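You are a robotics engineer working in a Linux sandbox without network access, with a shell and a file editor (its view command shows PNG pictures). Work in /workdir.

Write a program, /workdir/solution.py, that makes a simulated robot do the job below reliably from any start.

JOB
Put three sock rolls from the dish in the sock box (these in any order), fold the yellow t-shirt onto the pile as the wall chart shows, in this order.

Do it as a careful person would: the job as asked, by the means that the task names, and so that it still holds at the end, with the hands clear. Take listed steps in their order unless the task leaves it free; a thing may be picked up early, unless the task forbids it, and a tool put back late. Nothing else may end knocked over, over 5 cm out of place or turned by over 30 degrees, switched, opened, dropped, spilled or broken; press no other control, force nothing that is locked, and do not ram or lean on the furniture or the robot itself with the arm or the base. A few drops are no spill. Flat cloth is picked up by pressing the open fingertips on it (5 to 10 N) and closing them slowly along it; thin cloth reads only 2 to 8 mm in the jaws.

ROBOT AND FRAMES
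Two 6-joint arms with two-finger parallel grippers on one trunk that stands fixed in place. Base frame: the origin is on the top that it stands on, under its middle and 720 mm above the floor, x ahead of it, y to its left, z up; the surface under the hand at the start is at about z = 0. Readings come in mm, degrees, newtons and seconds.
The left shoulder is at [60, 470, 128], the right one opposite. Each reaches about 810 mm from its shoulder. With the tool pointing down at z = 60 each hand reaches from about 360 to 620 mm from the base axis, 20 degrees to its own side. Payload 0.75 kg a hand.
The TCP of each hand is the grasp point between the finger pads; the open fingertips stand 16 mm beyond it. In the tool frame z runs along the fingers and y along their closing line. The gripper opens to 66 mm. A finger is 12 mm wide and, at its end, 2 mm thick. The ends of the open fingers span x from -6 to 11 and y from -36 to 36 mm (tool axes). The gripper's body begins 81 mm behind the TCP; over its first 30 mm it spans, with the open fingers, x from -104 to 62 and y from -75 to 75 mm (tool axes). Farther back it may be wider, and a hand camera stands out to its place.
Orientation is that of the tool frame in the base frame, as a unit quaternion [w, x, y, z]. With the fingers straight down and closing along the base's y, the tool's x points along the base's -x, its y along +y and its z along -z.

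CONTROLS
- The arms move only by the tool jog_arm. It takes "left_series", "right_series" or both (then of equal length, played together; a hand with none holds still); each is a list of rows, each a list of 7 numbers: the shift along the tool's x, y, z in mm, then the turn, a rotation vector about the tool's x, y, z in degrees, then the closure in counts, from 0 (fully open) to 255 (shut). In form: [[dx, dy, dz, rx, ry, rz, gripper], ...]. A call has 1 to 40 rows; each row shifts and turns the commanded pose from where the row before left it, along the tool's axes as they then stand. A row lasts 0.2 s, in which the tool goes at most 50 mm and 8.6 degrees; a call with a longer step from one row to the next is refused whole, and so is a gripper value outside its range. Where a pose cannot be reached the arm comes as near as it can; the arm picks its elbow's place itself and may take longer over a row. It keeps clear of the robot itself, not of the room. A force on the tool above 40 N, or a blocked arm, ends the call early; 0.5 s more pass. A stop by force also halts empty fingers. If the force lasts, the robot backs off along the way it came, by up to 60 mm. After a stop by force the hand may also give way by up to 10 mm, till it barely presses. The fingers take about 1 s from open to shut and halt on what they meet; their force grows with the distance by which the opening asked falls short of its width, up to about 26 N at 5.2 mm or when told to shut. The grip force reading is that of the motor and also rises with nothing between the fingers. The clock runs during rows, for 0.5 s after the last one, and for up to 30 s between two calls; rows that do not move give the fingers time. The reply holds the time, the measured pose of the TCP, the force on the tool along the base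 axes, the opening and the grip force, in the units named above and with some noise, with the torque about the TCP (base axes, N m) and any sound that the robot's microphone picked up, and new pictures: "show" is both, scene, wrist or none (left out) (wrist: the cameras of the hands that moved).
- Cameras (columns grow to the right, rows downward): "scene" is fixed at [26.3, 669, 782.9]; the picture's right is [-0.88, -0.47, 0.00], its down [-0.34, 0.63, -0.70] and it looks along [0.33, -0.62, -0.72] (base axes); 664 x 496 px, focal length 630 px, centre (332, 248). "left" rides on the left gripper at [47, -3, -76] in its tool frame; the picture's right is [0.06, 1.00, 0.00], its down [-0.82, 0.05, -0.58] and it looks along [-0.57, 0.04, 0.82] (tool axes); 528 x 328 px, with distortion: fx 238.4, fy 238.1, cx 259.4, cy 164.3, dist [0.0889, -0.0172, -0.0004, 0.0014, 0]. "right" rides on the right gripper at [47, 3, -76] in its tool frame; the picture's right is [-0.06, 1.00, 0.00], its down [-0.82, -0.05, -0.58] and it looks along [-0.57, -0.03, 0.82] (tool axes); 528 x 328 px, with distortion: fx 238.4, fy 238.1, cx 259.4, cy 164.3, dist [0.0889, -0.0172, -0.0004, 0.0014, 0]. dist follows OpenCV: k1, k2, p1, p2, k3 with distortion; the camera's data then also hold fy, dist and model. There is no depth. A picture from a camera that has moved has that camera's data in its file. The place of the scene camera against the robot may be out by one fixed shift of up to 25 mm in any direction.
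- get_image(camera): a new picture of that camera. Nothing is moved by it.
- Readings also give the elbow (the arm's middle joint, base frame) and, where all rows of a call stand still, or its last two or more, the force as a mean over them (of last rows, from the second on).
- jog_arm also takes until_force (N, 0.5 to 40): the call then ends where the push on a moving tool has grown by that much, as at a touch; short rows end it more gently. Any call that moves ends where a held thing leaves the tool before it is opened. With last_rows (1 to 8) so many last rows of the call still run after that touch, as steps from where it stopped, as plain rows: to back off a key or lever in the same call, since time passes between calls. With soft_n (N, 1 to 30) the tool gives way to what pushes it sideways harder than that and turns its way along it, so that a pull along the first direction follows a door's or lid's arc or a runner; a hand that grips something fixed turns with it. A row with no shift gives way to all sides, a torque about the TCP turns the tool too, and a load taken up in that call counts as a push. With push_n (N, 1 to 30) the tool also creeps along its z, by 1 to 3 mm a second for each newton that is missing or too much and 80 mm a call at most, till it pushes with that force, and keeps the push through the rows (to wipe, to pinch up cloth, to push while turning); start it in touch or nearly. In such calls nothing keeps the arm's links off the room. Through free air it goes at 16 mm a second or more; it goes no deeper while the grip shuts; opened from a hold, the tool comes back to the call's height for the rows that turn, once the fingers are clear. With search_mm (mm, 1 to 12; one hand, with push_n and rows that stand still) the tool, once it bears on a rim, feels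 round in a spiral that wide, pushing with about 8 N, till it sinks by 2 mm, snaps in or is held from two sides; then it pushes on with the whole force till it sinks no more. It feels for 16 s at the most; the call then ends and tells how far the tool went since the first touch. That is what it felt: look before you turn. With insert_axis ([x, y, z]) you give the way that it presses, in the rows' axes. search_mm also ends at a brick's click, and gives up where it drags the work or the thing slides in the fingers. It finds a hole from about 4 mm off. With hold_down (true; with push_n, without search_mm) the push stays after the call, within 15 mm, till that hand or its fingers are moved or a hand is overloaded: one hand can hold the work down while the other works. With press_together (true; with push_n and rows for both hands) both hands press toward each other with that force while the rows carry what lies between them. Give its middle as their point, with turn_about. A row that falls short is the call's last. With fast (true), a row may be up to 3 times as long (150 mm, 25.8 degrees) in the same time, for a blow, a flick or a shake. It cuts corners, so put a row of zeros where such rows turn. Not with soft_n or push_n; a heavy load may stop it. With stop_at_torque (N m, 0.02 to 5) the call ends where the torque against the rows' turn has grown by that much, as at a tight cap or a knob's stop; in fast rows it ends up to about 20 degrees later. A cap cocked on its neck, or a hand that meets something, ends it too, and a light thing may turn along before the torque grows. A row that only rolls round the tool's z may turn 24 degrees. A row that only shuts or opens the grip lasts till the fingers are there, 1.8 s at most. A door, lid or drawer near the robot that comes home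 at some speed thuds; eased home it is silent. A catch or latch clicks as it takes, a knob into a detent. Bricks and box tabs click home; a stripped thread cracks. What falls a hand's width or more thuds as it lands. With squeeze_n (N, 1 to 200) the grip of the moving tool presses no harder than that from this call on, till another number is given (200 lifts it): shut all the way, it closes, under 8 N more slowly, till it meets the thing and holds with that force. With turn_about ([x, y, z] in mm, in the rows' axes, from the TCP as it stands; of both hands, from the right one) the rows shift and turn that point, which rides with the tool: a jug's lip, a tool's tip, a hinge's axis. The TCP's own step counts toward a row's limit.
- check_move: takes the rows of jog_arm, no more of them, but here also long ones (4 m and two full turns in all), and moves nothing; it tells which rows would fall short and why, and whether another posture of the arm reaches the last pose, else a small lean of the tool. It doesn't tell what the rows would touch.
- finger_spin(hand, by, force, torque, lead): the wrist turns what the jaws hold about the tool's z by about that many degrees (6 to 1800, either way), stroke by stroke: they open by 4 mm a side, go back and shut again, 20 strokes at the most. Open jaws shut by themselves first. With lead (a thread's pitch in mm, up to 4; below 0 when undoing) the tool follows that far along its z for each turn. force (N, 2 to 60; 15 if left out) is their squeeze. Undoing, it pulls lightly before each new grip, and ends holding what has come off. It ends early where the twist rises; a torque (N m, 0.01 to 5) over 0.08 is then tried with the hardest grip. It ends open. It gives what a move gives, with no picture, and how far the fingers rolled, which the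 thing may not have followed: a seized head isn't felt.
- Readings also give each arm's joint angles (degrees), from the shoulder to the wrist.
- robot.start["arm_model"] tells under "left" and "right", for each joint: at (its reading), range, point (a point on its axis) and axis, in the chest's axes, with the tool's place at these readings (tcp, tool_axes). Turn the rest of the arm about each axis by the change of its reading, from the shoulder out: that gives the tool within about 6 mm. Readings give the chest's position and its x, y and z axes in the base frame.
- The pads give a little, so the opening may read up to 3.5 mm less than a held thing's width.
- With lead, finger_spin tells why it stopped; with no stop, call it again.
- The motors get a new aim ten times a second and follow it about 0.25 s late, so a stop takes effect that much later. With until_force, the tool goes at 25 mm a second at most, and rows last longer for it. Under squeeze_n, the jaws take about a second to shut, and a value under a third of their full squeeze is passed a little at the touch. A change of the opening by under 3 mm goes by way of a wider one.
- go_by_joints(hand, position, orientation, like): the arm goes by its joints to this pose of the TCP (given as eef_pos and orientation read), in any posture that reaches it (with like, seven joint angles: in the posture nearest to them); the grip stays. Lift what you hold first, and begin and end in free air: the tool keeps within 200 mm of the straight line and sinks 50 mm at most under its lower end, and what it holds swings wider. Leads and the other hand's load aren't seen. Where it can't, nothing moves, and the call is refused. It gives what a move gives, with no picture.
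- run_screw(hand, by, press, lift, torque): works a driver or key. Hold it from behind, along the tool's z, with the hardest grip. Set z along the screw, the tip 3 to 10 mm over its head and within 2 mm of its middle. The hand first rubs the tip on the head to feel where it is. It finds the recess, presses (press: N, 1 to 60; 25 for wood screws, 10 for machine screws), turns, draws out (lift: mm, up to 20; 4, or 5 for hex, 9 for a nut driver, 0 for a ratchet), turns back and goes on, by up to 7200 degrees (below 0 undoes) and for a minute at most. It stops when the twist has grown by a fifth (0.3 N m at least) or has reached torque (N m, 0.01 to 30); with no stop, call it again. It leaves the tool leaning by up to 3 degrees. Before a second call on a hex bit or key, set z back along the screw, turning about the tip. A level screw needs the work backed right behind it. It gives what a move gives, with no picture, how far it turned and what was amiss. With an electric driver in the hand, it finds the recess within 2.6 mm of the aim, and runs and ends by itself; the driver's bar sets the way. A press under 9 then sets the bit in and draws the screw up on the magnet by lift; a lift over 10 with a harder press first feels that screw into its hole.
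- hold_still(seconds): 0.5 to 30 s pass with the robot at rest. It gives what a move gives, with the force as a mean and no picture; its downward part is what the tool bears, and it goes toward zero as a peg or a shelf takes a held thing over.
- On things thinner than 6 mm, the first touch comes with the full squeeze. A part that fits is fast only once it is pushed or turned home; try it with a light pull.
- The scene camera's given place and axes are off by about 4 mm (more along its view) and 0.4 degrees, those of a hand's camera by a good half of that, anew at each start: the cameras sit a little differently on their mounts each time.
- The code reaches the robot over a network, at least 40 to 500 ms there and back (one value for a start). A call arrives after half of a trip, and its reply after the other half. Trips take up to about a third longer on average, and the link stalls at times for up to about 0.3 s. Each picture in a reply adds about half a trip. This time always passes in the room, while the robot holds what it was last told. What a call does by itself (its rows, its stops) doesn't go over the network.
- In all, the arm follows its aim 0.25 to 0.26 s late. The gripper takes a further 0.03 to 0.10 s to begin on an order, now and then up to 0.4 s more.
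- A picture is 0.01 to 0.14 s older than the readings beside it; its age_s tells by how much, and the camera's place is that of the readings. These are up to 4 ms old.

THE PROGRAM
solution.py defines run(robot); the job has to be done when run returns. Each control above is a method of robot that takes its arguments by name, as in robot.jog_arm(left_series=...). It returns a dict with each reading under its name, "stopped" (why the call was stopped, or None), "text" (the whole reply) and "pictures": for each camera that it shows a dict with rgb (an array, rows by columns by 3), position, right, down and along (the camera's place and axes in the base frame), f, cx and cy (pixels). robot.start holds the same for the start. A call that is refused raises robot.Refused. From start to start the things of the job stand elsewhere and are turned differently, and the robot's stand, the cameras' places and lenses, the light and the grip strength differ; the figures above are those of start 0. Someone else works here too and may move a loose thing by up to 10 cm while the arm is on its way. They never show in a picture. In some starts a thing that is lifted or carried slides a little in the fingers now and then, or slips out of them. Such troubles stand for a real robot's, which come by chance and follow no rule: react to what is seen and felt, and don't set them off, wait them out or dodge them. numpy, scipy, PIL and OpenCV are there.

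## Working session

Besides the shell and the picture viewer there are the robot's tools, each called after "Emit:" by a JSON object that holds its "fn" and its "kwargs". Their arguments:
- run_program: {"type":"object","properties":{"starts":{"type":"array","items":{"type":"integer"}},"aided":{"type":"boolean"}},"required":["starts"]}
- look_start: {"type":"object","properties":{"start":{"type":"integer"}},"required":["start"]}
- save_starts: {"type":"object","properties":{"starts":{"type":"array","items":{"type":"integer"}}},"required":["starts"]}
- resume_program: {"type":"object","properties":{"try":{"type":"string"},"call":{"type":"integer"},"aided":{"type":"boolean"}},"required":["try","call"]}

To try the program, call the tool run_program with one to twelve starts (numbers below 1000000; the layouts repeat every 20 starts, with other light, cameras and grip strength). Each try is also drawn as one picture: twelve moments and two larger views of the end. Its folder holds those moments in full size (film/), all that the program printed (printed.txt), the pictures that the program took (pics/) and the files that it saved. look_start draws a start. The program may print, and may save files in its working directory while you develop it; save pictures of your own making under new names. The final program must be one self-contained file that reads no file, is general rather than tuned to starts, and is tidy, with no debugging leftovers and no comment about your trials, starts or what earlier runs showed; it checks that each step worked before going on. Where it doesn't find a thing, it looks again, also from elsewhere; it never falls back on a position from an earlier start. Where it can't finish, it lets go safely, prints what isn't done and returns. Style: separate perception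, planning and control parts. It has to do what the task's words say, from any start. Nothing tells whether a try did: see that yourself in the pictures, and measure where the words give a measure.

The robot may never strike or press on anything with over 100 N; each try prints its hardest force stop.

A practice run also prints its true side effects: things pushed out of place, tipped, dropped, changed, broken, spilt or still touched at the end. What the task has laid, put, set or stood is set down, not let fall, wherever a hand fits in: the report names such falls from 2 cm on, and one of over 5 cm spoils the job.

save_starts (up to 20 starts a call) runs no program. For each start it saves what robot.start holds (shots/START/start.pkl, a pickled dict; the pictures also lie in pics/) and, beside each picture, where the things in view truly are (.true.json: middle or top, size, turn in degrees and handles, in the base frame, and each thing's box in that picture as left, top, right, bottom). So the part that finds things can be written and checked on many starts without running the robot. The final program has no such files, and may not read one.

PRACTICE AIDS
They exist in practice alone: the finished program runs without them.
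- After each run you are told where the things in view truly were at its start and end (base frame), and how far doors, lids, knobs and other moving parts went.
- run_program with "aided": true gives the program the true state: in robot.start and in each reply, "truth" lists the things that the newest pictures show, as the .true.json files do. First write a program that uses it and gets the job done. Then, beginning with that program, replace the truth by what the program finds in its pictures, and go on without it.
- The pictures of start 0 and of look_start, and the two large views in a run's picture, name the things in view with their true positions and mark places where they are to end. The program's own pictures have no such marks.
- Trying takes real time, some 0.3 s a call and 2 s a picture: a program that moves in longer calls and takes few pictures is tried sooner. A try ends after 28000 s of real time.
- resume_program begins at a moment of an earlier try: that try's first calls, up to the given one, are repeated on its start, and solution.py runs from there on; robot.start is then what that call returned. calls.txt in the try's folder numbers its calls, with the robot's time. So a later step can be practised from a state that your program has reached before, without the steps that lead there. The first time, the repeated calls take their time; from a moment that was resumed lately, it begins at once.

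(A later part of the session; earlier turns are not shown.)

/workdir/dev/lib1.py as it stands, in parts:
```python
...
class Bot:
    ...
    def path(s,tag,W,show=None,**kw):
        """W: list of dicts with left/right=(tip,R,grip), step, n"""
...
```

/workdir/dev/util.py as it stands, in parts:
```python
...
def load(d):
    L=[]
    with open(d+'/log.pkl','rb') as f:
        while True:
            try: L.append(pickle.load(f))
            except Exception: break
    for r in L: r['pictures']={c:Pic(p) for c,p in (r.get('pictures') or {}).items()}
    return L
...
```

```bash
cd /workdir && cat dev/x5.py dev/res.py dev/proxy.py build.sh dev/ed.py
```

```text
P=dict(high=125,depth=10,taut=3,spinz=1)
def cheat_face(job,shirt):
    if START<0: return True
    S=job.rig.robot.truth.get('small yellow t-shirt')
    if S: c=np.array(S['own_corners']); log('FACEDOWN',np.cross(S['neck']-c[0],c[1]-c[0])[2]>0,*shirt.origin[:2].round(1),round(shirt.yaw,1))
def fold_in(job,hand,shirt,plan,z,half):
    rig=job.rig; o=side_of(shirt,hand); job.take([hand],lambda h:plan(job.cloth,shirt,o))
    start=hand.aim.tip; yaw=hand.attitude[0]; mid=shirt.point(shirt.local(start)[0])
    end=at_height(start-o*(2*((start-mid)@o-half)-.6*z),z); m=rig.motion([hand])
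    for p in arc(start,end,.8,6): m.line({hand:hand.arm.pose(p,yaw)},step=32)
    m.rest(1).run()
    for k in range(3):
        u=edge_distance(rig.look(hand),mid,o); log('EDGE',hand.name,z,u,round((hand.tip-mid)@o))
        if u is None or abs(u-half)<3 or k==2: break
        end=end-o*np.clip(2*(u-half),-25,25); rig.motion([hand]).line({hand:hand.arm.pose(end,yaw)}).rest(1).run()
    m=rig.motion([hand]).line({hand:hand.arm.pose(end-o*15,yaw)},gap=50,rows=4)
    m.line({hand:hand.arm.pose(end-o*30+UP*25,yaw)},step=15).line({hand:hand.arm.pose(end+UP*90,yaw)}).run()
    log('EDGE2',edge_distance(rig.look(hand),mid,o))
def sides(job,S):
    for h in job.hands[::-1]:
        fold_in(job,h,S,sleeve_pinch,36,CHEST_FOLD); fold_in(job,h,S,flank_pinch,20,HEM_FOLD)
    job.look(); B,_=find_oblong(job.cloth,S.yaw); F=Frame(B.frame.point(-B.length/2),B.frame.yaw); a,c=F.local(job.cloth.outline)
    log('STRIP',F.origin,round(F.yaw,1),np.array([(v,c[abs(a-v)<6].min(),c[abs(a-v)<6].max()) for v in(15,100,200,300,380) if a.min()<v<a.max()]).round().astype(int).tolist()); return F
def hem_up(job,F):
    rig=job.rig; H=job.hands; out={h:side_of(F,h) for h in H}
    def plan(h):
        e=job.cloth.exit(F.point(25),out[h]); return edge_pinch(job.cloth.exit(e-20*out[h],-F.along),-F.along,28)
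    job.take(H,plan); u=length(H[0].tip-H[1].tip)/2+2; pitch={h:h.attitude[1] for h in H}
    start=(H[0].aim.tip+H[1].aim.tip)/2; v=HEM_PLACE-22; mid=sum(job.cloth.exit(F.point(v),out[h]) for h in H)/2; m=rig.motion(H)
    for k,p in enumerate(arc(start,at_height(mid,44),.85,10)):
        m.line({h:h.arm.pose(p+u*out[h],heading(-out[h]),pitch[h],-h.side*np.sign(F.along[0])*3*max(0,k-4)) for h in H},step=35)
    m.run(); snap('hem'); log('att',pitch.values(),[np.array(h.attitude).round() for h in H])
    rig.withdraw({h:F.along for h in H},30,34); job.look(); return find_oblong(job.cloth,F.yaw)[0]
def spin(job,B,goal):
    rig=job.rig; h=rig.right; G=B.frame; by=wrap(goal.yaw-G.yaw); by+=8*np.sign(by); yaw=h.arm.azimuth(G.origin)-by/2
    at=lambda t,z:{h:h.arm.pose(G.origin+t*(goal.origin-G.origin)+z*UP,yaw+t*by)}
    rig.approach(at(0,75)); rig.motion([h]).line(at(0,P['spinz']),step=14).rest().run(); m=rig.motion([h])
    for t in np.arange(1,13)/12:
        m.line(at(t,P['spinz']),touching=True)
        if t in(.5,1): m.run(); m=rig.motion([h])
    m.line(at(1,80),step=25).run(); job.look(); return find_oblong(job.cloth,long_axis(job.cloth,G.yaw+.85*by))[0]
def hold_sides(job,hands,G,v,camera,back=0):
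    rig=job.rig; todo=list(hands)
    for k in range(3):
        rig.scoop({h:(job.cloth.exit(G.point(v-back*k),side_of(G,h)),-side_of(G,h)) for h in todo},camera,P['depth']+5*k); [rig.look(h) for h in todo]
        rig.motion(todo).line({h:side_pose(h.arm,at_height(h.tip,20),-side_of(G,h),40,camera) for h in todo}).rest(1).run(keep_hold=False)
        todo=[h for h in todo if h.width<5.6]
        if not todo: return
        log('THIN',[h.name for h in todo]); rig.withdraw({h:side_of(G,h) for h in todo},24,24)
    raise StepFailed('not all layers')
def turn_over(job,B,goal):
    rig=job.rig; H=job.hands; G=B.frame; v=B.length/2-(SHIRT_LENGTH-HEM_PLACE+20)
    hold_sides(job,H,G,v,-G.along,10)
    mid=(H[0].tip+H[1].tip)/2; v,c=G.local(mid); hinge=Frame(G.point(6-B.length/2,c),G.yaw+180); R=v+B.length/2-6; m=rig.motion(H)
    u=abs(G.local(H[0].tip)[1]-c)+P['taut']; dv={h:G.local(h.tip)[0]-v for h in H}
    paths={h:turning_path(hinge,Frame(goal.point(-105),goal.yaw),R+dv[h]) for h in H}
    for k,legs in enumerate(zip(*paths.values())):
        m.line({h:side_pose(h.arm,F.point(a,u*h.side,z),-F.across*h.side,tilt,F.along,roll) for h,(F,a,z,tilt,roll) in zip(H,legs)},step=35)
        if k in(4,9): m.run(); snap('turn'); log('tilt',[np.degrees(np.arccos(-h.aim.axes[2,2])).round() for h in H]); m=rig.motion(H)
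    rig.withdraw({h:goal.across*h.side for h in H},24,24); job.look(); return find_oblong(job.cloth,goal.yaw)[0]
def drag(job,B):
    rig=job.rig; h=rig.right; pile=job.pile.frame; G=B.frame
    v,=rig.look_from({h:top_pose(h.arm,G.point(0,0,30),400)})
    hold_sides(job,[h],G,-6,-G.along)
    a,c=G.local(h.tip); end=pile.point(a,c-6); m=rig.motion([h])
    for left,z,tilt in dragging_path():
        m.line({h:side_pose(h.arm,end+pile.across*left+z*UP,pile.across,tilt_within_limit(end+pile.across*(left-12*(left==0)),tilt),-pile.along)},step=22)
        if left in(125,0): m.run(); m=rig.motion([h]); snap('drag')
    rig.look(h); rig.look(rig.left); rig.withdraw({h:-pile.across},28,12); result(job)
def result(job):
    rig=job.rig; h=rig.right; pile=job.pile.frame
    v,=rig.look_from({h:top_pose(h.arm,pile.point(0,0,40),400)}); snap('end')
    b,s=find_oblong(find_cloth([v],58),pile.yaw); log('RESULT',np.array([*pile.local(b.frame.origin),wrap(b.frame.yaw-pile.yaw),*b[1:],s]))
def fold(job,S):
    B=hem_up(job,sides(job,S)); finish(job,B)
def finish(job,B):
    for _ in range(3):
        if abs(wrap(B.frame.yaw-180))<15: break
        B=spin(job,B,Frame((335,job.middle-10),180))
    pile=job.pile.frame
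    drag(job,turn_over(job,B,Frame((np.clip(pile.point(0,200)[0],370,440),job.middle),np.clip(pile.yaw,-12,12))))
def run(robot):
    k=START%12
    P.update(depth=[10,15][k//6],taut=[3,7][k//2%2],high=[120,140][k//3%2],spinz=[1,-3][k%2])
    globals()['HEM_PLACE']=[375,386][k%2]; BOW[-1]=[-10,-4][k//4%2]; log('P',P,HEM_PLACE,BOW)
    rig=Rig(robot); views=[]
    for q in SURVEY+[OVERVIEW]: views+=rig.look_from(rig.postures(q))
    arms=[h.arm for h in rig.hands]; log('calib',calibrate(views,arms),*[np.r_[a.offsets,a.camera_error] for a in arms])
    for a in arms: learn_table_tint(views,a); log(a.table_tint*100)
    socks=SockJob(rig); log('SOCKS',socks.run())
    job=ShirtJob(rig,socks.box)
    if START>=0: save_state(arms=arms,pile=job.pile,box=socks.box)
    fold(job,job.spread())
def save_state(**k): pickle.dump({n:(np.r_[v.frame.origin[:2],v.frame.yaw,v.length,v.width] if hasattr(v,'frame') else [np.r_[a.offsets,a.camera_error,a.table_tint] for a in v]) for n,v in k.items()},open('state.pkl','wb'))
def restore(robot,src):
    rig=Rig(robot); d='/workdir/runs/'+src; st=pickle.load(open(d+'/state.pkl','rb'))
    if START>=0: pickle.dump(st,open('state.pkl','wb'))
    for h,v in zip(rig.hands,st['arms']): h.arm.offsets,h.arm.camera_error,h.arm.table_tint=v[:6],v[6:12],v[12:]
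    blk=lambda v:Block(Frame(v,v[2]),v[3],v[4])
    job=ShirtJob.__new__(ShirtJob); job.rig,job.hands,job.pile,job.box=rig,rig.hands,blk(st['pile']),blk(st['box']); job.middle=middle_line(job.box,job.pile)
    return job
# ===== dev logging =====
import os, sys, time, pickle, traceback
np.set_printoptions(precision=1, suppress=True, linewidth=220)
cv2.setNumThreads(1)
START = int(re.findall(r'start(\d+)', os.getcwd())[-1]) if 'start' in os.getcwd() else -1
def log(*a):
    if START < 0: return print(*a)
    with open('log.txt', 'a') as f: print(*a, file=f)
class Proxy:
    me = None
    def __init__(s, robot):
        s.r, s.n, s.t0, s.truth, s.rig = robot, 0, time.time(), {}, None
        s.Refused = robot.Refused; s.start = robot.start; Proxy.me = s
        if 'left_width' not in s.start: s.start = robot.hold_still(seconds=0.5); s.n = 1
        s.last = s.start; s.rec('start', s.start)
    def tag(s):
        f = sys._getframe(2); names = []
        while f and len(names) < 2:
            n = f.f_code.co_name
            if n not in ('jog', 'run', 'look_from') and n[0] not in '<_' and not (n == 'look' and 'hand' in f.f_locals): names.append(n)
            f = f.f_back
        return '.'.join(names[::-1])
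    def rec(s, tag, r, rows=0):
        d = {k: v for k, v in {**{k: v for k, v in s.last.items() if k not in ('pictures', 'truth')}, **r}.items() if k != 'arm_model'}; d['tag'] = tag; d['n'] = s.n
        d['pictures'] = {c: dict(p, rgb=cv2.imencode('.png' if c != 'scene' else '.jpg', p['rgb'])[1]) for c, p in (r.get('pictures') or {}).items()}
        if s.rig: d['offsets'] = {h.name: h.arm.offsets.copy() for h in s.rig.hands}; d['aim'] = {h.name: (h.joints.copy(), h.sense.copy(), h.gap) for h in s.rig.hands}
        for t in r.get('truth') or []: s.truth[t['name']] = t
        with open('log.pkl', 'ab') as f: pickle.dump(d, f)
        out = []
        if 'left_width' in r:
            s.last = r
            for h in (s.rig.hands if s.rig else []):
                h.reading = r; out.append(f"| {h.name[0]} {h.tip.round().astype(int)} e{(h.tip - h.aim.tip).round().astype(int)} F{h.force.round().astype(int)} w{h.width}")
        log(s.n, tag, f"r{rows} t{r.get('time_s')} real{time.time() - s.t0:.0f}" if out else '', (r.get('stopped') or '')[:70], *out); s.n += 1
    def jog_arm(s, **k):
        r = s.r.jog_arm(**k); s.rec(s.tag(), r, len(k.get('left_series') or k['right_series'])); return r
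    def get_image(s, **k):
        r = s.r.get_image(**k); s.rec(s.tag() + ' img', r); return r
    def hold_still(s, **k):
        r = s.r.hold_still(**k); s.rec(s.tag(), r); return r
def snap(tag, cam='scene'):
    s = Proxy.me; r = s.r.get_image(camera=cam); s.rec('snap ' + tag, r)
    S = s.truth.get('small yellow t-shirt')
    if S and any(t['name'] == S['name'] for t in r.get('truth') or []): log('    truth', np.array(S['own_corners'] + [S['neck']]).astype(int).tolist(), 'top', S['top_z'], 'c', S['centre'])
_init = Rig.__init__
def _rig_init(self, robot): _init(self, robot); robot.rig = self
Rig.__init__ = _rig_init
_run = run
def run(robot):
    try: _run(Proxy(robot))
    except Exception: log(traceback.format_exc()); print(traceback.format_exc().splitlines()[-1][:150])
#!/bin/bash
# build.sh [dev files...]  (no args: final)
cd /workdir
python3 - "$@" <<'P'
import sys,glob,re
parts=[open(f).read().strip('\n') for f in sorted(glob.glob('src/*.py'))]
if len(sys.argv)>1: parts+=[open(f).read().strip('\n') for f in sys.argv[1:] if f!='dev']+[open('dev/proxy.py').read()]
t='\n\n\n'.join(parts).rstrip('\n')+'\n'
if len(sys.argv)==1: t=''.join(l for l in t.splitlines(True) if not l.rstrip().endswith('#DEV'))
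open('solution.py','w').write(t); compile(t,'solution.py','exec'); print('built',t.count('\n'),'lines')
P
def sub(f,a,b,n=1):
    t=open(f).read(); assert a in t,(f,a); open(f,'w').write(t.replace(a,b,n))
def cut(f,a,b,new):
    t=open(f).read(); i=t.index(a); j=t.index(b,i) if b else len(t); open(f,'w').write(t[:i]+new+t[j:])
def add(f,new): open(f,'a').write(new)
H,G,P,L,C,J=['/workdir/src/'+n for n in('00_head.py','10_geometry.py','20_perception.py','30_planning.py','40_control.py','50_job.py')]
X='/workdir/dev/x3.py'
```

```bash
cd /workdir && cat dev/show.py dev/util.py dev/sum.sh dev/last.sh dev/fake.py; for s in 64 69 70 71 72 80; do echo == $s; grep -a -E "^pinch|TROUBLE|StepFailed|EDGE" runs/017_start$s/log.txt | tail -8; done
```

```text
"""show.py runs cols scale cam:tagregex[:slice] ... ; top/topl/topr rectified table; pile(l/r) rectified pile; crop/cropp scene crops"""
import sys,re; sys.path.insert(0,'/workdir/dev')
from util import *; from mont import mont
ims=[];lab=[]
for d in runs(sys.argv[1]):
  L=load(d); out=[]
  for a in sys.argv[4:]:
    c,t,*sl=a.split(':',2); k={'top':'scene','topl':'left','topr':'right','crop':'scene','cropp':'scene','pile':'right','zoomp':'scene'}.get(c,c)
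    R=[r for r in L if re.search(t,f"{r['n']} {r['tag']}") and k in r['pictures']]
    if sl: R=eval(f'R[{sl[0]}]')
    for r in R:
        p=fixed(r,k)
        pile=np.array([t for t in truth0(d) if 'pink' in t['name']][0]['centre'])
        if c.startswith('top'): im=top(p,50,680,-330,250,1.5)
        elif c=='pile': im=top(p,pile[0]-175,pile[0]+175,pile[1]-165,pile[1]+165,1,45)
        elif c in('crop','cropp','zoomp'):
            C=[330,-50,60] if c=='crop' else pile+[0,50,70] if c=='cropp' else pile+[0,0,15]; u,v=project(p,C); s=p['f']/np.linalg.norm(p['position']-C)*{'crop':620,'cropp':560,'zoomp':340}[c]/528
            im=cv2.warpAffine(p['rgb'][...,::-1],np.array([[s,0,u-264*s],[0,s,v-190*s]]),(528,380),flags=cv2.INTER_CUBIC|cv2.WARP_INVERSE_MAP)
        else: im=p['rgb'][...,::-1].copy()
        out.append((r['n'],len(out),im,f"{name(d)[3:]} {r['n']} {r['tag'].replace('snap ','')[-22:]}"))
  for o in sorted(out,key=lambda o:o[:2]): ims.append(o[2]); lab.append(o[3])
print(len(ims)); mont(ims,'/workdir/tmp/m.png',int(sys.argv[2]),float(sys.argv[3]),lab)
import pickle,numpy as np,cv2,glob,re,json,sys
sys.path.insert(0,'/workdir')
from scipy.spatial.transform import Rotation as Rot
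np.set_printoptions(precision=1,suppress=True,linewidth=220)
class Pic(dict):
    def __getitem__(s,k):
        v=dict.__getitem__(s,k)
        return cv2.imdecode(v,1) if k=='rgb' and v.ndim<3 else v
def load(d):
    L=[]
    with open(d+'/log.pkl','rb') as f:
        while True:
            try: L.append(pickle.load(f))
            except Exception: break
    for r in L: r['pictures']={c:Pic(p) for c,p in (r.get('pictures') or {}).items()}
    return L
def runs(pats): return [g for pat in pats.split(',') for g in sorted(glob.glob('/workdir/runs/'+pat))]
def name(d): return d.split('/')[-1].replace('_start','s')
def truth0(d):
    s=int(d.split('start')[-1])%20; T={}
    for f in glob.glob(f'/workdir/shots/{s}/pics/*.true.json'):
        for t in json.load(open(f))['things']: T[(t['name'],str(t.get('centre')))]=t
    return list(T.values())
def q2R(q): return Rot.from_quat([q[1],q[2],q[3],q[0]]).as_matrix()
def camR(p): return np.array([p['right'],p['down'],p['along']]).T
def D(p): return np.array(p.get('dist',np.zeros(5)),float)
def project(p,P):
    c=(np.asarray(P,float)-p['position'])@camR(p); z=np.maximum(c[...,2],1e-3); x=c[...,0]/z; y=c[...,1]/z
    k1,k2,p1,p2,k3=D(p); r2=np.minimum(x*x+y*y,3); g=1+k1*r2+k2*r2*r2
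    xd=x*g+2*p1*x*y+p2*(r2+2*x*x); yd=y*g+p1*(r2+2*y*y)+2*p2*x*y
    uv=np.stack([xd*p['f']+p['cx'],yd*p.get('fy',p['f'])+p['cy']],-1); uv[(c[...,2]<1)|(r2>=3)]=-1e4
    return uv
def top(p,x0=-50,x1=750,y0=-650,y1=650,res=2,z=0):
    X,Y=np.meshgrid(np.arange(x1,x0,-res),np.arange(y1,y0,-res),indexing='ij')
    uv=project(p,np.stack([X,Y,X*0+z],-1)).astype(np.float32)
    return cv2.remap(p['rgb'][...,::-1],uv[...,0],uv[...,1],cv2.INTER_CUBIC)
def view(S,r,h,arm=None):
    hand=S.Hand(h,1 if h=='left' else -1,r)
    if arm is None: arm=hand.arm; arm.offsets=r.get('offsets',{}).get(h,np.zeros(6))
    return S.View(r['pictures'][h],arm,hand.joints,hand.width)
def fixed(r,h):
    """picture with calibrated camera place"""
    from kin import fk,ik
    p=Pic(r['pictures'][h])
    if h=='scene' or 'offsets' not in r: return p
    q=ik(h,np.array(r[h+'_eef_pos']),q2R(r[h+'_orientation'])); P0,R0=fk(h,q); P1,R1=fk(h,q+r['offsets'][h]); M=R1@R0.T
    p['position']=P1+M@(p['position']-P0)
    for k in('right','down','along'): p[k]=M@p[k]
    return p
def arms_of(S,d):
    st=pickle.load(open(d+'/state.pkl','rb')); A={}
    for h,s,v in zip(('left','right'),(1,-1),st['arms']):
        a=A[h]=S.Arm(s); a.offsets,a.camera_error,a.table_tint=v[:6],v[6:12],v[12:]
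    return A
def looks(S,d):
    """(n, [left,right] views, truth) for each overview look"""
    L=load(d); A=arms_of(S,d)
    for i,r in enumerate(L):
        if re.match('snap look',r['tag']) and 'left' in L[i-2]['pictures'] and 'right' in L[i-1]['pictures']:
            T=[t for q in L[i-2:i+1] for t in q.get('truth') or [] if 'yellow' in t['name']]
            yield r['n'],[view(S,L[i-2],'left',A['left']),view(S,L[i-1],'right',A['right'])],T and T[-1],r['tag']
#!/bin/bash
cd /workdir; for d in runs/$1; do echo "== ${d#runs/}"; grep -E "^(${2:-P |STRIP|OBLONG|RESULT|TROUBLE|MISSED|THIN|<run|[A-Za-z]*Error})" $d/log.txt | sed -E 's/ +/ /g; s/\[ /[/g; s/ \]/]/g' | cut -c1-${3:-130}; done
#!/bin/bash
# last.sh cols scale specs... : log + montage of the newest run
cd /workdir; d=$(ls runs | tail -1); grep -vE " img|snap|truth|^0 start" runs/$d/log.txt | sed -E "s/\| ${HIDE:-l} [^|]*//; s/ real[0-9]+//; s/ +/ /g" | cut -c1-170; python3 dev/show.py $d "$@"
"""kinematic smoke test"""
import sys,time; sys.path.insert(0,'/workdir/dev')
from util import *
import solution as S
st=pickle.load(open('/workdir/shots/2/start.pkl','rb'))
class Fake:
    Refused=KeyError
    def __init__(s):
        s.start=dict(st); s.p={h:np.array(st[h+'_eef_pos']) for h in('left','right')}; s.R={h:q2R(st[h+'_orientation']) for h in s.p}; s.w={h:66 for h in s.p}; s.t=0; s.truth={'small yellow t-shirt':{'centre':[0,-70,0]}}; s.q={}
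    def jog_arm(s,**k):
        tr={h:[(s.p[h],s.R[h])] for h in s.p}
        for h in s.p:
            rows=k.get(h+'_series',[]); assert len(rows)<=40; A=S.Arm(1 if h=='left' else -1)
            for r in rows:
                assert np.linalg.norm(r[:3])<=50 and np.linalg.norm(r[3:6])<=8.6 and 0<=r[6]<=255
                s.p[h]=s.p[h]+s.R[h]@r[:3]; s.R[h]=s.R[h]@S.turn(*r[3:6]); s.w[h]=max(66*(1-r[6]/255),36 if s.p[h][1]>225 and h=='left' and W['shirt']<0 else 7)
                q=A.inverse(S.Pose(s.p[h]+s.R[h]@S.TIP,s.R[h]))
                if max(abs(q[5]),abs(q[3]))>172 or q[4]>125 or q[4]<8 or q[1]>69 or (h in s.q and np.abs(q-s.q[h]).max()>35):
                    f=sys._getframe(3); print('  JOINT',h,q.round(),s.q[h].round(),f.f_code.co_name,f.f_back.f_code.co_name,f.f_back.f_back.f_code.co_name)
                s.q[h]=q; tr[h].append((s.p[h],s.R[h]))
        B=np.array([[0,0,10,8],[0,0,-40,30],[0,55,-96,22],[0,-55,-96,22],[-82,0,-100,25],[55,0,-85,30],[0,0,-130,40],[0,0,-200,40]],float); worst=999
        for i in range(max(map(len,tr.values()))):
            C=[]
            for h in tr:
                p,R=tr[h][min(i,len(tr[h])-1)]; A=S.Arm(1 if h=='left' else -1); q=A.inverse(S.Pose(p+R@S.TIP,R)); e=A.shoulder+A.UPPER*(S.turn(z=q[0])@S.turn(y=q[1]+A.SLANT))[:,2]
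                c=p+B[:,:3]@R.T; C.append(np.r_[c,np.linspace(c[-1],e,7)[1:]])
            rad=np.r_[B[:,3],[35]*6]; worst=min(worst,(np.linalg.norm(C[0][:,None]-C[1],axis=2)-rad-rad[:,None]).min(),*[(np.hypot(*c.T[:2])-rad-40).min()+.1 for c in C],*[(690-c[:,0]-rad).min() for c in C],(C[1][:,1]-rad+645).min())
        if worst<12: f=sys._getframe(3); print('  NEAR',round(worst),f.f_code.co_name,f.f_back.f_code.co_name,f.f_back.f_back.f_code.co_name,*s.p.values())
        s.t+=.8+.2*len(k.get('left_series') or k['right_series']); r={'stopped':None,'text':''}
        for h in s.p: r.update({h+'_eef_pos':s.p[h].tolist(),h+'_orientation':np.roll(Rot.from_matrix(s.R[h]).as_quat(),1).tolist(),h+'_width':s.w[h],h+'_wrist_force':[0,0,12]})
        return r
    def get_image(s,camera):
        h=camera; p=dict(st['pictures'][h]); M=s.R[h]@q2R(st[h+'_orientation']).T
        p['position']=s.p[h]+M@(p['position']-st[h+'_eef_pos'])
        for k in('right','down','along'): p[k]=M@p[k]
        return {'pictures':{h:p}}
W={}
def poly(F,pts):
    pts=pts+[(a,-b) for a,b in pts[::-1]]; m=np.zeros(S.GRID.shape[:2],np.uint8)
    cv2.fillPoly(m,[np.array([((F.point(*p)-S.GRID[0,0])/S.CELL)[1::-1] for p in pts]).round().astype(np.int32)],1); return m
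def rect(x,y,yaw,l,w): return poly(S.Frame((x,y),yaw),[(-l/2,w/2),(l/2,w/2)])
FLAT=[(0,156),(258,156),(240,175),(300,225),(392,133),(428,55),(415,1)]
def colour_at(view,colour,points):
    if colour=='blue': m=rect(280,320,90,220,130)
    if colour=='pink': m=poly(S.Frame(W['pile'][:2],W['pile'][2]),[(-114,94),(100,94),(114,55),(100,1)])
    if colour=='red': m=sum(rect(280,320+56*(i-1),0,64,40) if i<W['socks'] else rect(450,250+72*i,0,64,40) for i in range(3))
    if colour=='yellow':
        F=W['F']; seq=[rect(280,-60,60,190,150),poly(S.Frame((300,-40),0),[(0,156),(200,165),(240,220),(260,220)]),poly(F,FLAT)]+[poly(F,FLAT)]*bool(getattr(S,'P',{}).get('shoulder'))+[poly(F,[(0,92),(410,92),(428,55),(415,1)]),poly(F,[(193,92),(410,92),(428,55),(415,1)])]
        seq+=[rect(335,-50,-12,234,186)]*(F.yaw==0)+[rect(394,-40,0,220,186)]; m=seq[min(W['shirt'],len(seq)-1)]
    i=np.clip(((points-S.GRID[0,0])[...,:2]/S.CELL).round().astype(int),0,np.subtract(m.shape,1)); return (m[i[...,0],i[...,1]]>0).astype(np.int8)*2-1
if __name__=='__main__':
    S.colour_at=colour_at; S.calibrate=lambda *a:999; S.snap=lambda *a:0; S.log=print if len(sys.argv)>2 else lambda *a:0
    _l,_p=S.ShirtJob.look,S.SockJob.put
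    def l(s): W['shirt']+=1; _l(s)
    def p(s): _p(s); W['socks']+=1
    S.ShirtJob.look,S.SockJob.put=l,p
    for k in range(6):
         S.START=-[12,11,10,9,8,7][k]; k=[0,1,3,2,1,0][k]; W.update(shirt=int(sys.argv[1]),socks=0,F=S.Frame((135,-40),0) if k%2 else S.Frame((572,-40),180),pile=[(282,-434,-3),(440,-450,-31),(400,-445,20),(301,-461,14)][k]); t=time.time(); f=Fake(); S._run(f); print(k,'sim',f.t,'cpu',time.time()-t)
    import resource; print(resource.getrusage(0).ru_maxrss/1024,'MB')
== 64
pinch right moved [ 0. -2.  0.] [ 266.  -295.3    0. ] [-1.1 -0.   0. ]
EDGE right 36 94.0 -10
EDGE right 36 95.0 -18
EDGE right 36 89.0 -27
EDGE2 88.0
pinch right moved [10.6 46.   0. ] [ 568.5 -172.     0. ] [-1.1  4.   0. ]
    raise StepFailed("the shirt has moved")
<run_path>.StepFailed: the shirt has moved
== 69
pinch right moved [ 0.3 -1.1  0. ] [ 258.8 -239.8    0. ] [ 0.1 -0.   0. ]
EDGE right 36 104.0 32
EDGE right 36 99.0 9
EDGE right 36 89.0 -9
EDGE2 89.0
pinch right moved [-1.1 56.   0. ] [ 544.5 -142.     0. ] [0.1 3.  0. ]
    raise StepFailed("the shirt has moved")
<run_path>.StepFailed: the shirt has moved
== 70
pinch right moved [-2.  -1.9  0. ] [ 322.1 -161.5    0. ] [92.6 15.   0. ]
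pinch right moved [-3.  -4.3  0. ] [ 451.  -241.6    0. ] [ 0.6 -0.   0. ]
EDGE right 36 103.0 -2
EDGE right 36 92.0 -26
EDGE2 89.0
pinch right moved [-1.4 50.   0. ] [ 149. -118.    0.] [ 0.6 -0.   0. ]
    raise StepFailed("the shirt has moved")
<run_path>.StepFailed: the shirt has moved
== 71
pinch right moved [0. 1. 0.] [ 594.1 -140.8    0. ] [91.5 18.  -2. ]
pinch right moved [ 2. -4.  0.] [ 269.  -249.3    0. ] [ 0.2 -0.   0. ]
EDGE right 36 104.0 3
EDGE right 36 92.0 -21
EDGE2 93.0
pinch right moved [ 7.8 46.   0. ] [ 550.5 -134.     0. ] [0.2 6.  0. ]
    raise StepFailed("the shirt has moved")
<run_path>.StepFailed: the shirt has moved
== 72
pinch right moved [-1.5  0.8  0. ] [ 258.5 -211.2    0. ] [-0. -0.  0.]
EDGE right 36 103.0 33
EDGE right 36 94.0 8
EDGE right 36 90.0 1
EDGE2 90.0
pinch right moved [ 4.3 48.   0. ] [ 539. -126.    0.] [-0.  3.  2.]
    raise StepFailed("the shirt has moved")
<run_path>.StepFailed: the shirt has moved
== 80
EDGE right 36 90.0 -25
EDGE2 88.0
pinch right moved [-41.9   2.    0. ] [ 505.5 -218.     0. ] [-0.2 -0.   0. ]
EDGE right 20 89.0 47
EDGE2 91.0
pinch left moved [5.  9.7 0. ] [237.  177.3   0. ] [-0.2 -0.   0. ]
    raise StepFailed(stop if blocked else "the hold has slipped")
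<run_path>.StepFailed: stopped in row 4 (left hand): the force on the tool passed its limit at 48 N (the readings are from after the stop); the commanded pose is now the measured one
```

```bash
cd /workdir && python3 dev/show.py '017_start64,017_start69,017_start70,017_start80' 4 0.9 'right:fold_in:-4:' && tail -5 runs/017_start80/log.txt | cut -c1-200; grep -a -n "fold_in\|take\|pinch" runs/017_start80/log.txt | tail -12 | cut -c1-220; grep -a "socks\|middle\|FACEDOWN" runs/017_start80/log.txt | cut -c1-250
```

```text
16
    ~~~~~~~~~~~~~~~~~~~~~~~~~~~~~~~~~~~~~~~~~~~~~~~~~~~~~~~~~~~~~~~~~~~~~~~~~~~~~~~~~~~~~~~~~~~^^
  File "solution.py", line 885, in run
    raise StepFailed(stop if blocked else "the hold has slipped")
<run_path>.StepFailed: stopped in row 4 (left hand): the force on the tool passed its limit at 48 N (the readings are from after the stop); the commanded pose is now the measured one

220:167 take.make_room_for r8 t340.1 real1194  | l [200 231 624] e[-6  5  4] F[0 0 2] w65.6 | r [ 331 -298  263] e[1 2 3] F[4 2 3] w50.0
221:168 take.approach r22 t345.3 real1198  | l [236 164  70] e[4 4 0] F[1 0 3] w65.6 | r [ 329 -300  262] e[-1  0  2] F[5 3 2] w50.0
222:169 fold_in.take img  
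223:pinch left moved [5.  9.7 0. ] [237.  177.3   0. ] [-0.2 -0.   0. ]
224:170 take.pinch r7 t347.6 real1203 stopped in row 4 (left hand): the force on the tool passed its limit a | l [237 161  56] e[ 3 -5 60] F[0 2 6] w36.4 | r [ 328 -300  262] e[-2  0  2] F[1 0 2] w50.0
236:    fold_in(job,h,S,sleeve_pinch,36,CHEST_FOLD); fold_in(job,h,S,flank_pinch,20,HEM_FOLD)
238:  File "solution.py", line 1255, in fold_in
239:    rig=job.rig; o=side_of(shirt,hand); job.take([hand],lambda h:plan(job.cloth,shirt,o))
241:  File "solution.py", line 1124, in take
242:    rig.pinch({hand: pinch_pose(hand.arm, pinches[hand], 0) for hand in hands}, pinches[hands[0]].gap,
244:              {hand: -pinches[hand].outward * pinches[hand].gap * 0.4 for hand in hands})
246:  File "solution.py", line 945, in pinch
socks [(array([450.5, 328. ]), 170), (array([461.8, 398.7]), 164), (array([439.4, 257.1]), 177)] (array([281.8, 295.1,   0. ]), np.float64(92.19641094566316), (np.float64(216.83776449784), np.float64(124.02367532900521)))
socks [(array([450.8, 328. ]), 171), (array([461.8, 398.9]), 163), (array([282.4, 238.7]), -178)] (array([282.2, 295.5,   0. ]), np.float64(92.28671745048536), (np.float64(216.20342668773228), np.float64(123.5009598428947)))
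socks [(array([461.7, 399.1]), 163), (array([281.1, 294.5]), -178), (array([281.9, 238.8]), -179)] (array([281.9, 295.4,   0. ]), np.float64(92.21570612891145), (np.float64(216.34433058471296), np.float64(123.16253941493954)))
socks [(array([279.4, 349.9]), -179), (array([281.5, 295.1]), -177), (array([282.5, 239. ]), -178)] (array([282.2, 295.7,   0. ]), np.float64(92.19074015615769), (np.float64(215.84444064137787), np.float64(123.0100588583475)))
middle -59.5019546010503
FACEDOWN False 124.2 -58.4 -0.7
FACEDOWN True 570.8 -61.1 179.8
```

View /workdir/tmp/m.png

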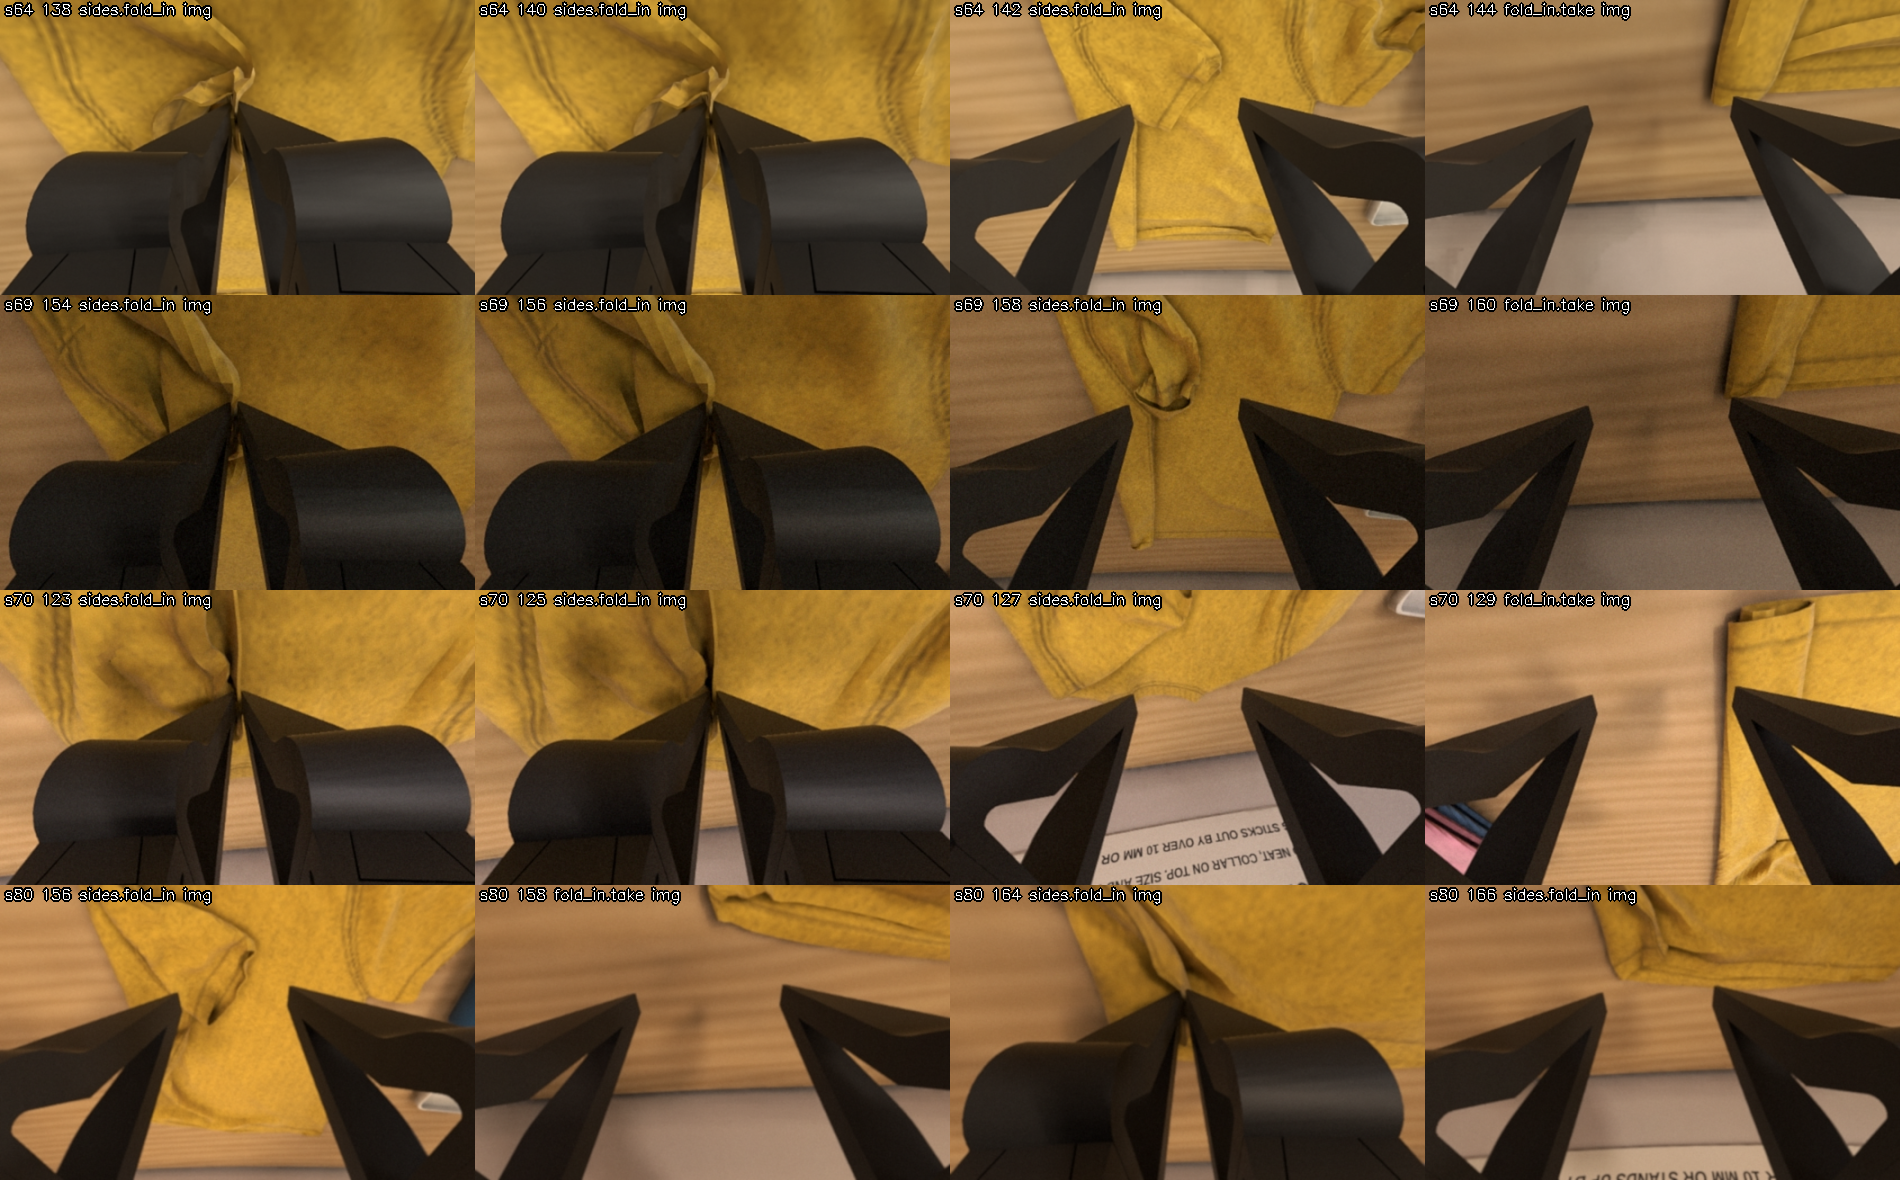

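```bash
cd /workdir && dev/sum.sh '017_start[67][78]' 'P |STRIP|OBLONG|RESULT|THIN|EDGE2|pinch' | tail -75 | cut -c1-120; python3 - <<'E'
import sys; sys.path.insert(0,'dev')
from util import *
for s in(67,68,77):
    L=load(f'runs/017_start{s}')
    T=[t for r in L[-2:] for t in r.get('truth') or [] if 'shirt' in t['name']]
    for t in T[-3:]: print(s,{k:v for k,v in t.items() if k not in('box','boxes')})
E
python3 dev/show.py '017_start67,017_start68,017_start77' 6 0.6 'crop:snap (turn|look):-4:' 'zoomp:snap end' 'pile:result'
```

```text
== 017_start67
P {'high': 120, 'depth': 15, 'taut': 7, 'spinz': -3} 386 {1: 4.0, 0: -10.0, -1: -4}
pinch left moved [-0. -0. 0.] [237.4 19.4 0.] [-68.5 20. 0.]
pinch right moved [0. 0. 0.] [334.5 -144.4 0.] [49.9 20. 0.]
pinch left moved [0.1 3.2 0.] [311.8 76. 0.] [-85.6 15. 0.]
pinch right moved [-2. -1.5 0.] [331.8 -193. 0.] [94.4 15. 0.]
pinch right moved [0. -3.5 0.] [419. -215.3 0.] [2.6 -0. 0.]
EDGE2 91.0
pinch right moved [20.9 10.2 0.] [179. -171.9 0.] [2.6 -0. 0.]
EDGE2 91.0
pinch left moved [0.6 2.4 0.] [457. 181.7 0.] [2.6 -0. 0.]
EDGE2 86.0
pinch left moved [16.4 2.1 0.] [164.4 140.1 0.] [2.6 -0. 0.]
EDGE2 91.0
OBLONG [340.9 -12.2] [2.3 415.8 183.8 9. -13.1]
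STRIP [133.2 -20.6 0.] 2.3 [[15, -86, 88], [100, -96, 95], [200, -94, 95], [300, -87, 91], [380, -93, 84]]
pinch left moved [-2. 0.1 0.] [125.9 48.9 0.] [-87.7 27. 0.]
pinch right moved [-3.9 -0.2 0.] [126. -87.5 0.] [92.3 26. 0.]
OBLONG [446.2 -12.] [-0.6 208.8 184.3 8.5 -7.3]
OBLONG [366.7 -34.2] [-156.9 213.8 179.8 9. -9.8]
OBLONG [340. -32.6] [174. 211.9 184. 9.3 -10.8]
OBLONG [414.1 -24.3] [-11.2 187.7 188.2 7.5 -18.4]
OBLONG [384.9 -449.9] [-2.4 200.6 206.8 28.6 -10.8]
RESULT [8. -2.5 9.1 200.6 206.8 28.6]
== 017_start68
P {'high': 120, 'depth': 15, 'taut': 3, 'spinz': 1} 375 {1: 4.0, 0: -10.0, -1: -10}
pinch left moved [-0. -0. 0.] [240. 25.8 0.] [-67.9 20. 0.]
pinch right moved [0. 0. 0.] [342.3 -138.5 0.] [49.6 20. 0.]
pinch left moved [-2. 2.1 0.] [301.9 75.9 0.] [-86. 15. 0.]
pinch right moved [-1.7 -0.7 0.] [318.1 -195.6 0.] [94. 15. 0.]
pinch right moved [4.1 -2. 0.] [475. -210.1 0.] [0.9 -0. 0.]
EDGE2 89.0
pinch right moved [16.5 2.1 0.] [169.5 -179.9 0.] [0.9 -0. 0.]
EDGE2 90.0
pinch left moved [3. 3.3 0.] [420. 182.6 0.] [0.9 -0. 0.]
EDGE2 92.5
pinch left moved [16.1 -28.1 0.] [162.8 106. 0.] [0.9 -0. 0.]
EDGE2 104.0
OBLONG [335.7 -22.8] [-1.6 423.5 190.4 10.2 -23.1]
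STRIP [124.1 -16.9 0.] -1.6 [[15, -91, 98], [100, -102, 96], [200, -98, 91], [300, -87, 97], [380, -77, 95]]
pinch left moved [-2. 0.1 0.] [127.9 60.7 0.] [-91.6 27. 0.]
pinch right moved [0. 0. 0.] [122. -87.4 0.] [88.4 25. 0.]
OBLONG [440.5 -23.2] [1.2 216.9 189.6 7.7 -16.3]
OBLONG [348.2 -30.7] [179. 222.7 188.6 7.9 -13.7]
OBLONG [446.7 -20.] [-12.4 190.6 184.1 11. -8.]
OBLONG [403.9 -446.4] [-15.7 192.3 204. 8.6 -11.]
RESULT [1.9 -1.4 5.8 192.3 204. 8.6]
== 017_start77
P {'high': 140, 'depth': 10, 'taut': 3, 'spinz': -3} 386 {1: 4.0, 0: -10.0, -1: -4}
pinch left moved [-0.1 -0. 0.] [239.6 15.5 0.] [-68.4 20. 0.]
pinch right moved [0. 0. 0.] [335.7 -149.1 0.] [49.3 20. 0.]
pinch left moved [-0. 1.3 0.] [315.9 75.4 0.] [-91.4 15. 0.]
pinch right moved [0. 0. 0.] [312. -181.8 0.] [88.6 15. 0.]
pinch right moved [-4. -4. 0.] [433. -253.6 0.] [0.7 -0. 0.]
EDGE2 89.0
pinch right moved [23.4 14.1 0.] [176.9 -200. 0.] [0.7 -0. 0.]
EDGE2 91.0
pinch left moved [-24.3 10.3 0.] [412.8 145.9 0.] [0.7 -0. 0.]
EDGE2 88.0
pinch left moved [32.1 -5.9 0.] [181.5 94. 0.] [0.7 -0. 0.]
EDGE2 94.0
OBLONG [340.2 -53.7] [0.7 418.8 177.5 10.3 -16.1]
STRIP [130.8 -56.3 0.] 0.7 [[15, -86, 82], [100, -95, 89], [200, -94, 90], [300, -87, 89], [380, -87, 90]]
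pinch left moved [2. 0. 0.] [144. 11.8 0.] [-89.3 28. 0.]
pinch right moved [1.9 0. 0.] [126. -122.4 0.] [90.7 24. 0.]
OBLONG [444.6 -52.6] [1.1 209.7 177.7 12.2 -7.5]
OBLONG [344.5 -68.8] [-178. 218.5 178.2 8.8 -14.3]
THIN ['right']
THIN ['right']
OBLONG [450.2 -58.1] [-7.7 188. 178.7 13.3 -13.5]
OBLONG [402.2 -463.] [-15.9 193. 192.8 13.3 -12.4]
RESULT [3.1 -7.7 -0.3 193. 192.8 13.3]
67 {'name': 'small yellow t-shirt', 'centre': [369.0, -452.0, 59.0], 'corners': [[290.0, -353.0, 56.0], [298.0, -549.0, 68.0], [452.0, -548.0, 66.0], [481.0, -363.0, 41.0]], 'top_z': 101.0, 'own_corners': [[487.0, -413.0, 54.0], [437.0, -508.0, 43.0], [371.0, -508.0, 66.0], [359.0, -408.0, 47.0]], 'lies_open': 0.26, 'neck': [456.0, -478.0, 43.0]}
67 {'name': 'folded pink t-shirt', 'centre': [382.0, -448.0, 31.0], 'size': [189.0, 229.0, 21.0], 'yaw': -102.0, 'tilt': 0, 'foot_top_z': [21.0, 42.0]}
67 {'name': 'folded blue t-shirt', 'centre': [390.0, -461.0, 10.0], 'size': [189.0, 229.0, 21.0], 'yaw': -105.0, 'tilt': 0, 'foot_top_z': [-2.0, 22.0]}
68 {'name': 'small yellow t-shirt', 'centre': [387.0, -454.0, 57.0], 'corners': [[333.0, -332.0, 61.0], [278.0, -523.0, 51.0], [447.0, -571.0, 53.0], [508.0, -396.0, 44.0]], 'top_z': 90.0, 'own_corners': [[487.0, -437.0, 51.0], [460.0, -540.0, 59.0], [352.0, -474.0, 46.0], [420.0, -416.0, 53.0]], 'lies_open': 0.27, 'neck': [456.0, -481.0, 48.0]}
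68 {'name': 'folded pink t-shirt', 'centre': [397.0, -453.0, 31.0], 'size': [189.0, 229.0, 21.0], 'yaw': -113.0, 'tilt': 0, 'foot_top_z': [21.0, 42.0]}
68 {'name': 'folded blue t-shirt', 'centre': [402.0, -460.0, 10.0], 'size': [189.0, 229.0, 21.0], 'yaw': -116.0, 'tilt': 0, 'foot_top_z': [-2.0, 22.0]}
77 {'name': 'small yellow t-shirt', 'centre': [400.0, -458.0, 58.0], 'corners': [[345.0, -343.0, 62.0], [295.0, -522.0, 54.0], [482.0, -555.0, 60.0], [507.0, -387.0, 75.0]], 'top_z': 85.0, 'own_corners': [[511.0, -435.0, 46.0], [476.0, -520.0, 47.0], [365.0, -508.0, 57.0], [411.0, -434.0, 47.0]], 'lies_open': 0.25, 'neck': [487.0, -491.0, 43.0]}
77 {'name': 'folded pink t-shirt', 'centre': [410.0, -452.0, 31.0], 'size': [189.0, 229.0, 21.0], 'yaw': -105.0, 'tilt': 0, 'foot_top_z': [21.0, 42.0]}
77 {'name': 'folded blue t-shirt', 'centre': [417.0, -463.0, 10.0], 'size': [189.0, 229.0, 21.0], 'yaw': -108.0, 'tilt': 0, 'foot_top_z': [-2.0, 22.0]}
18
```

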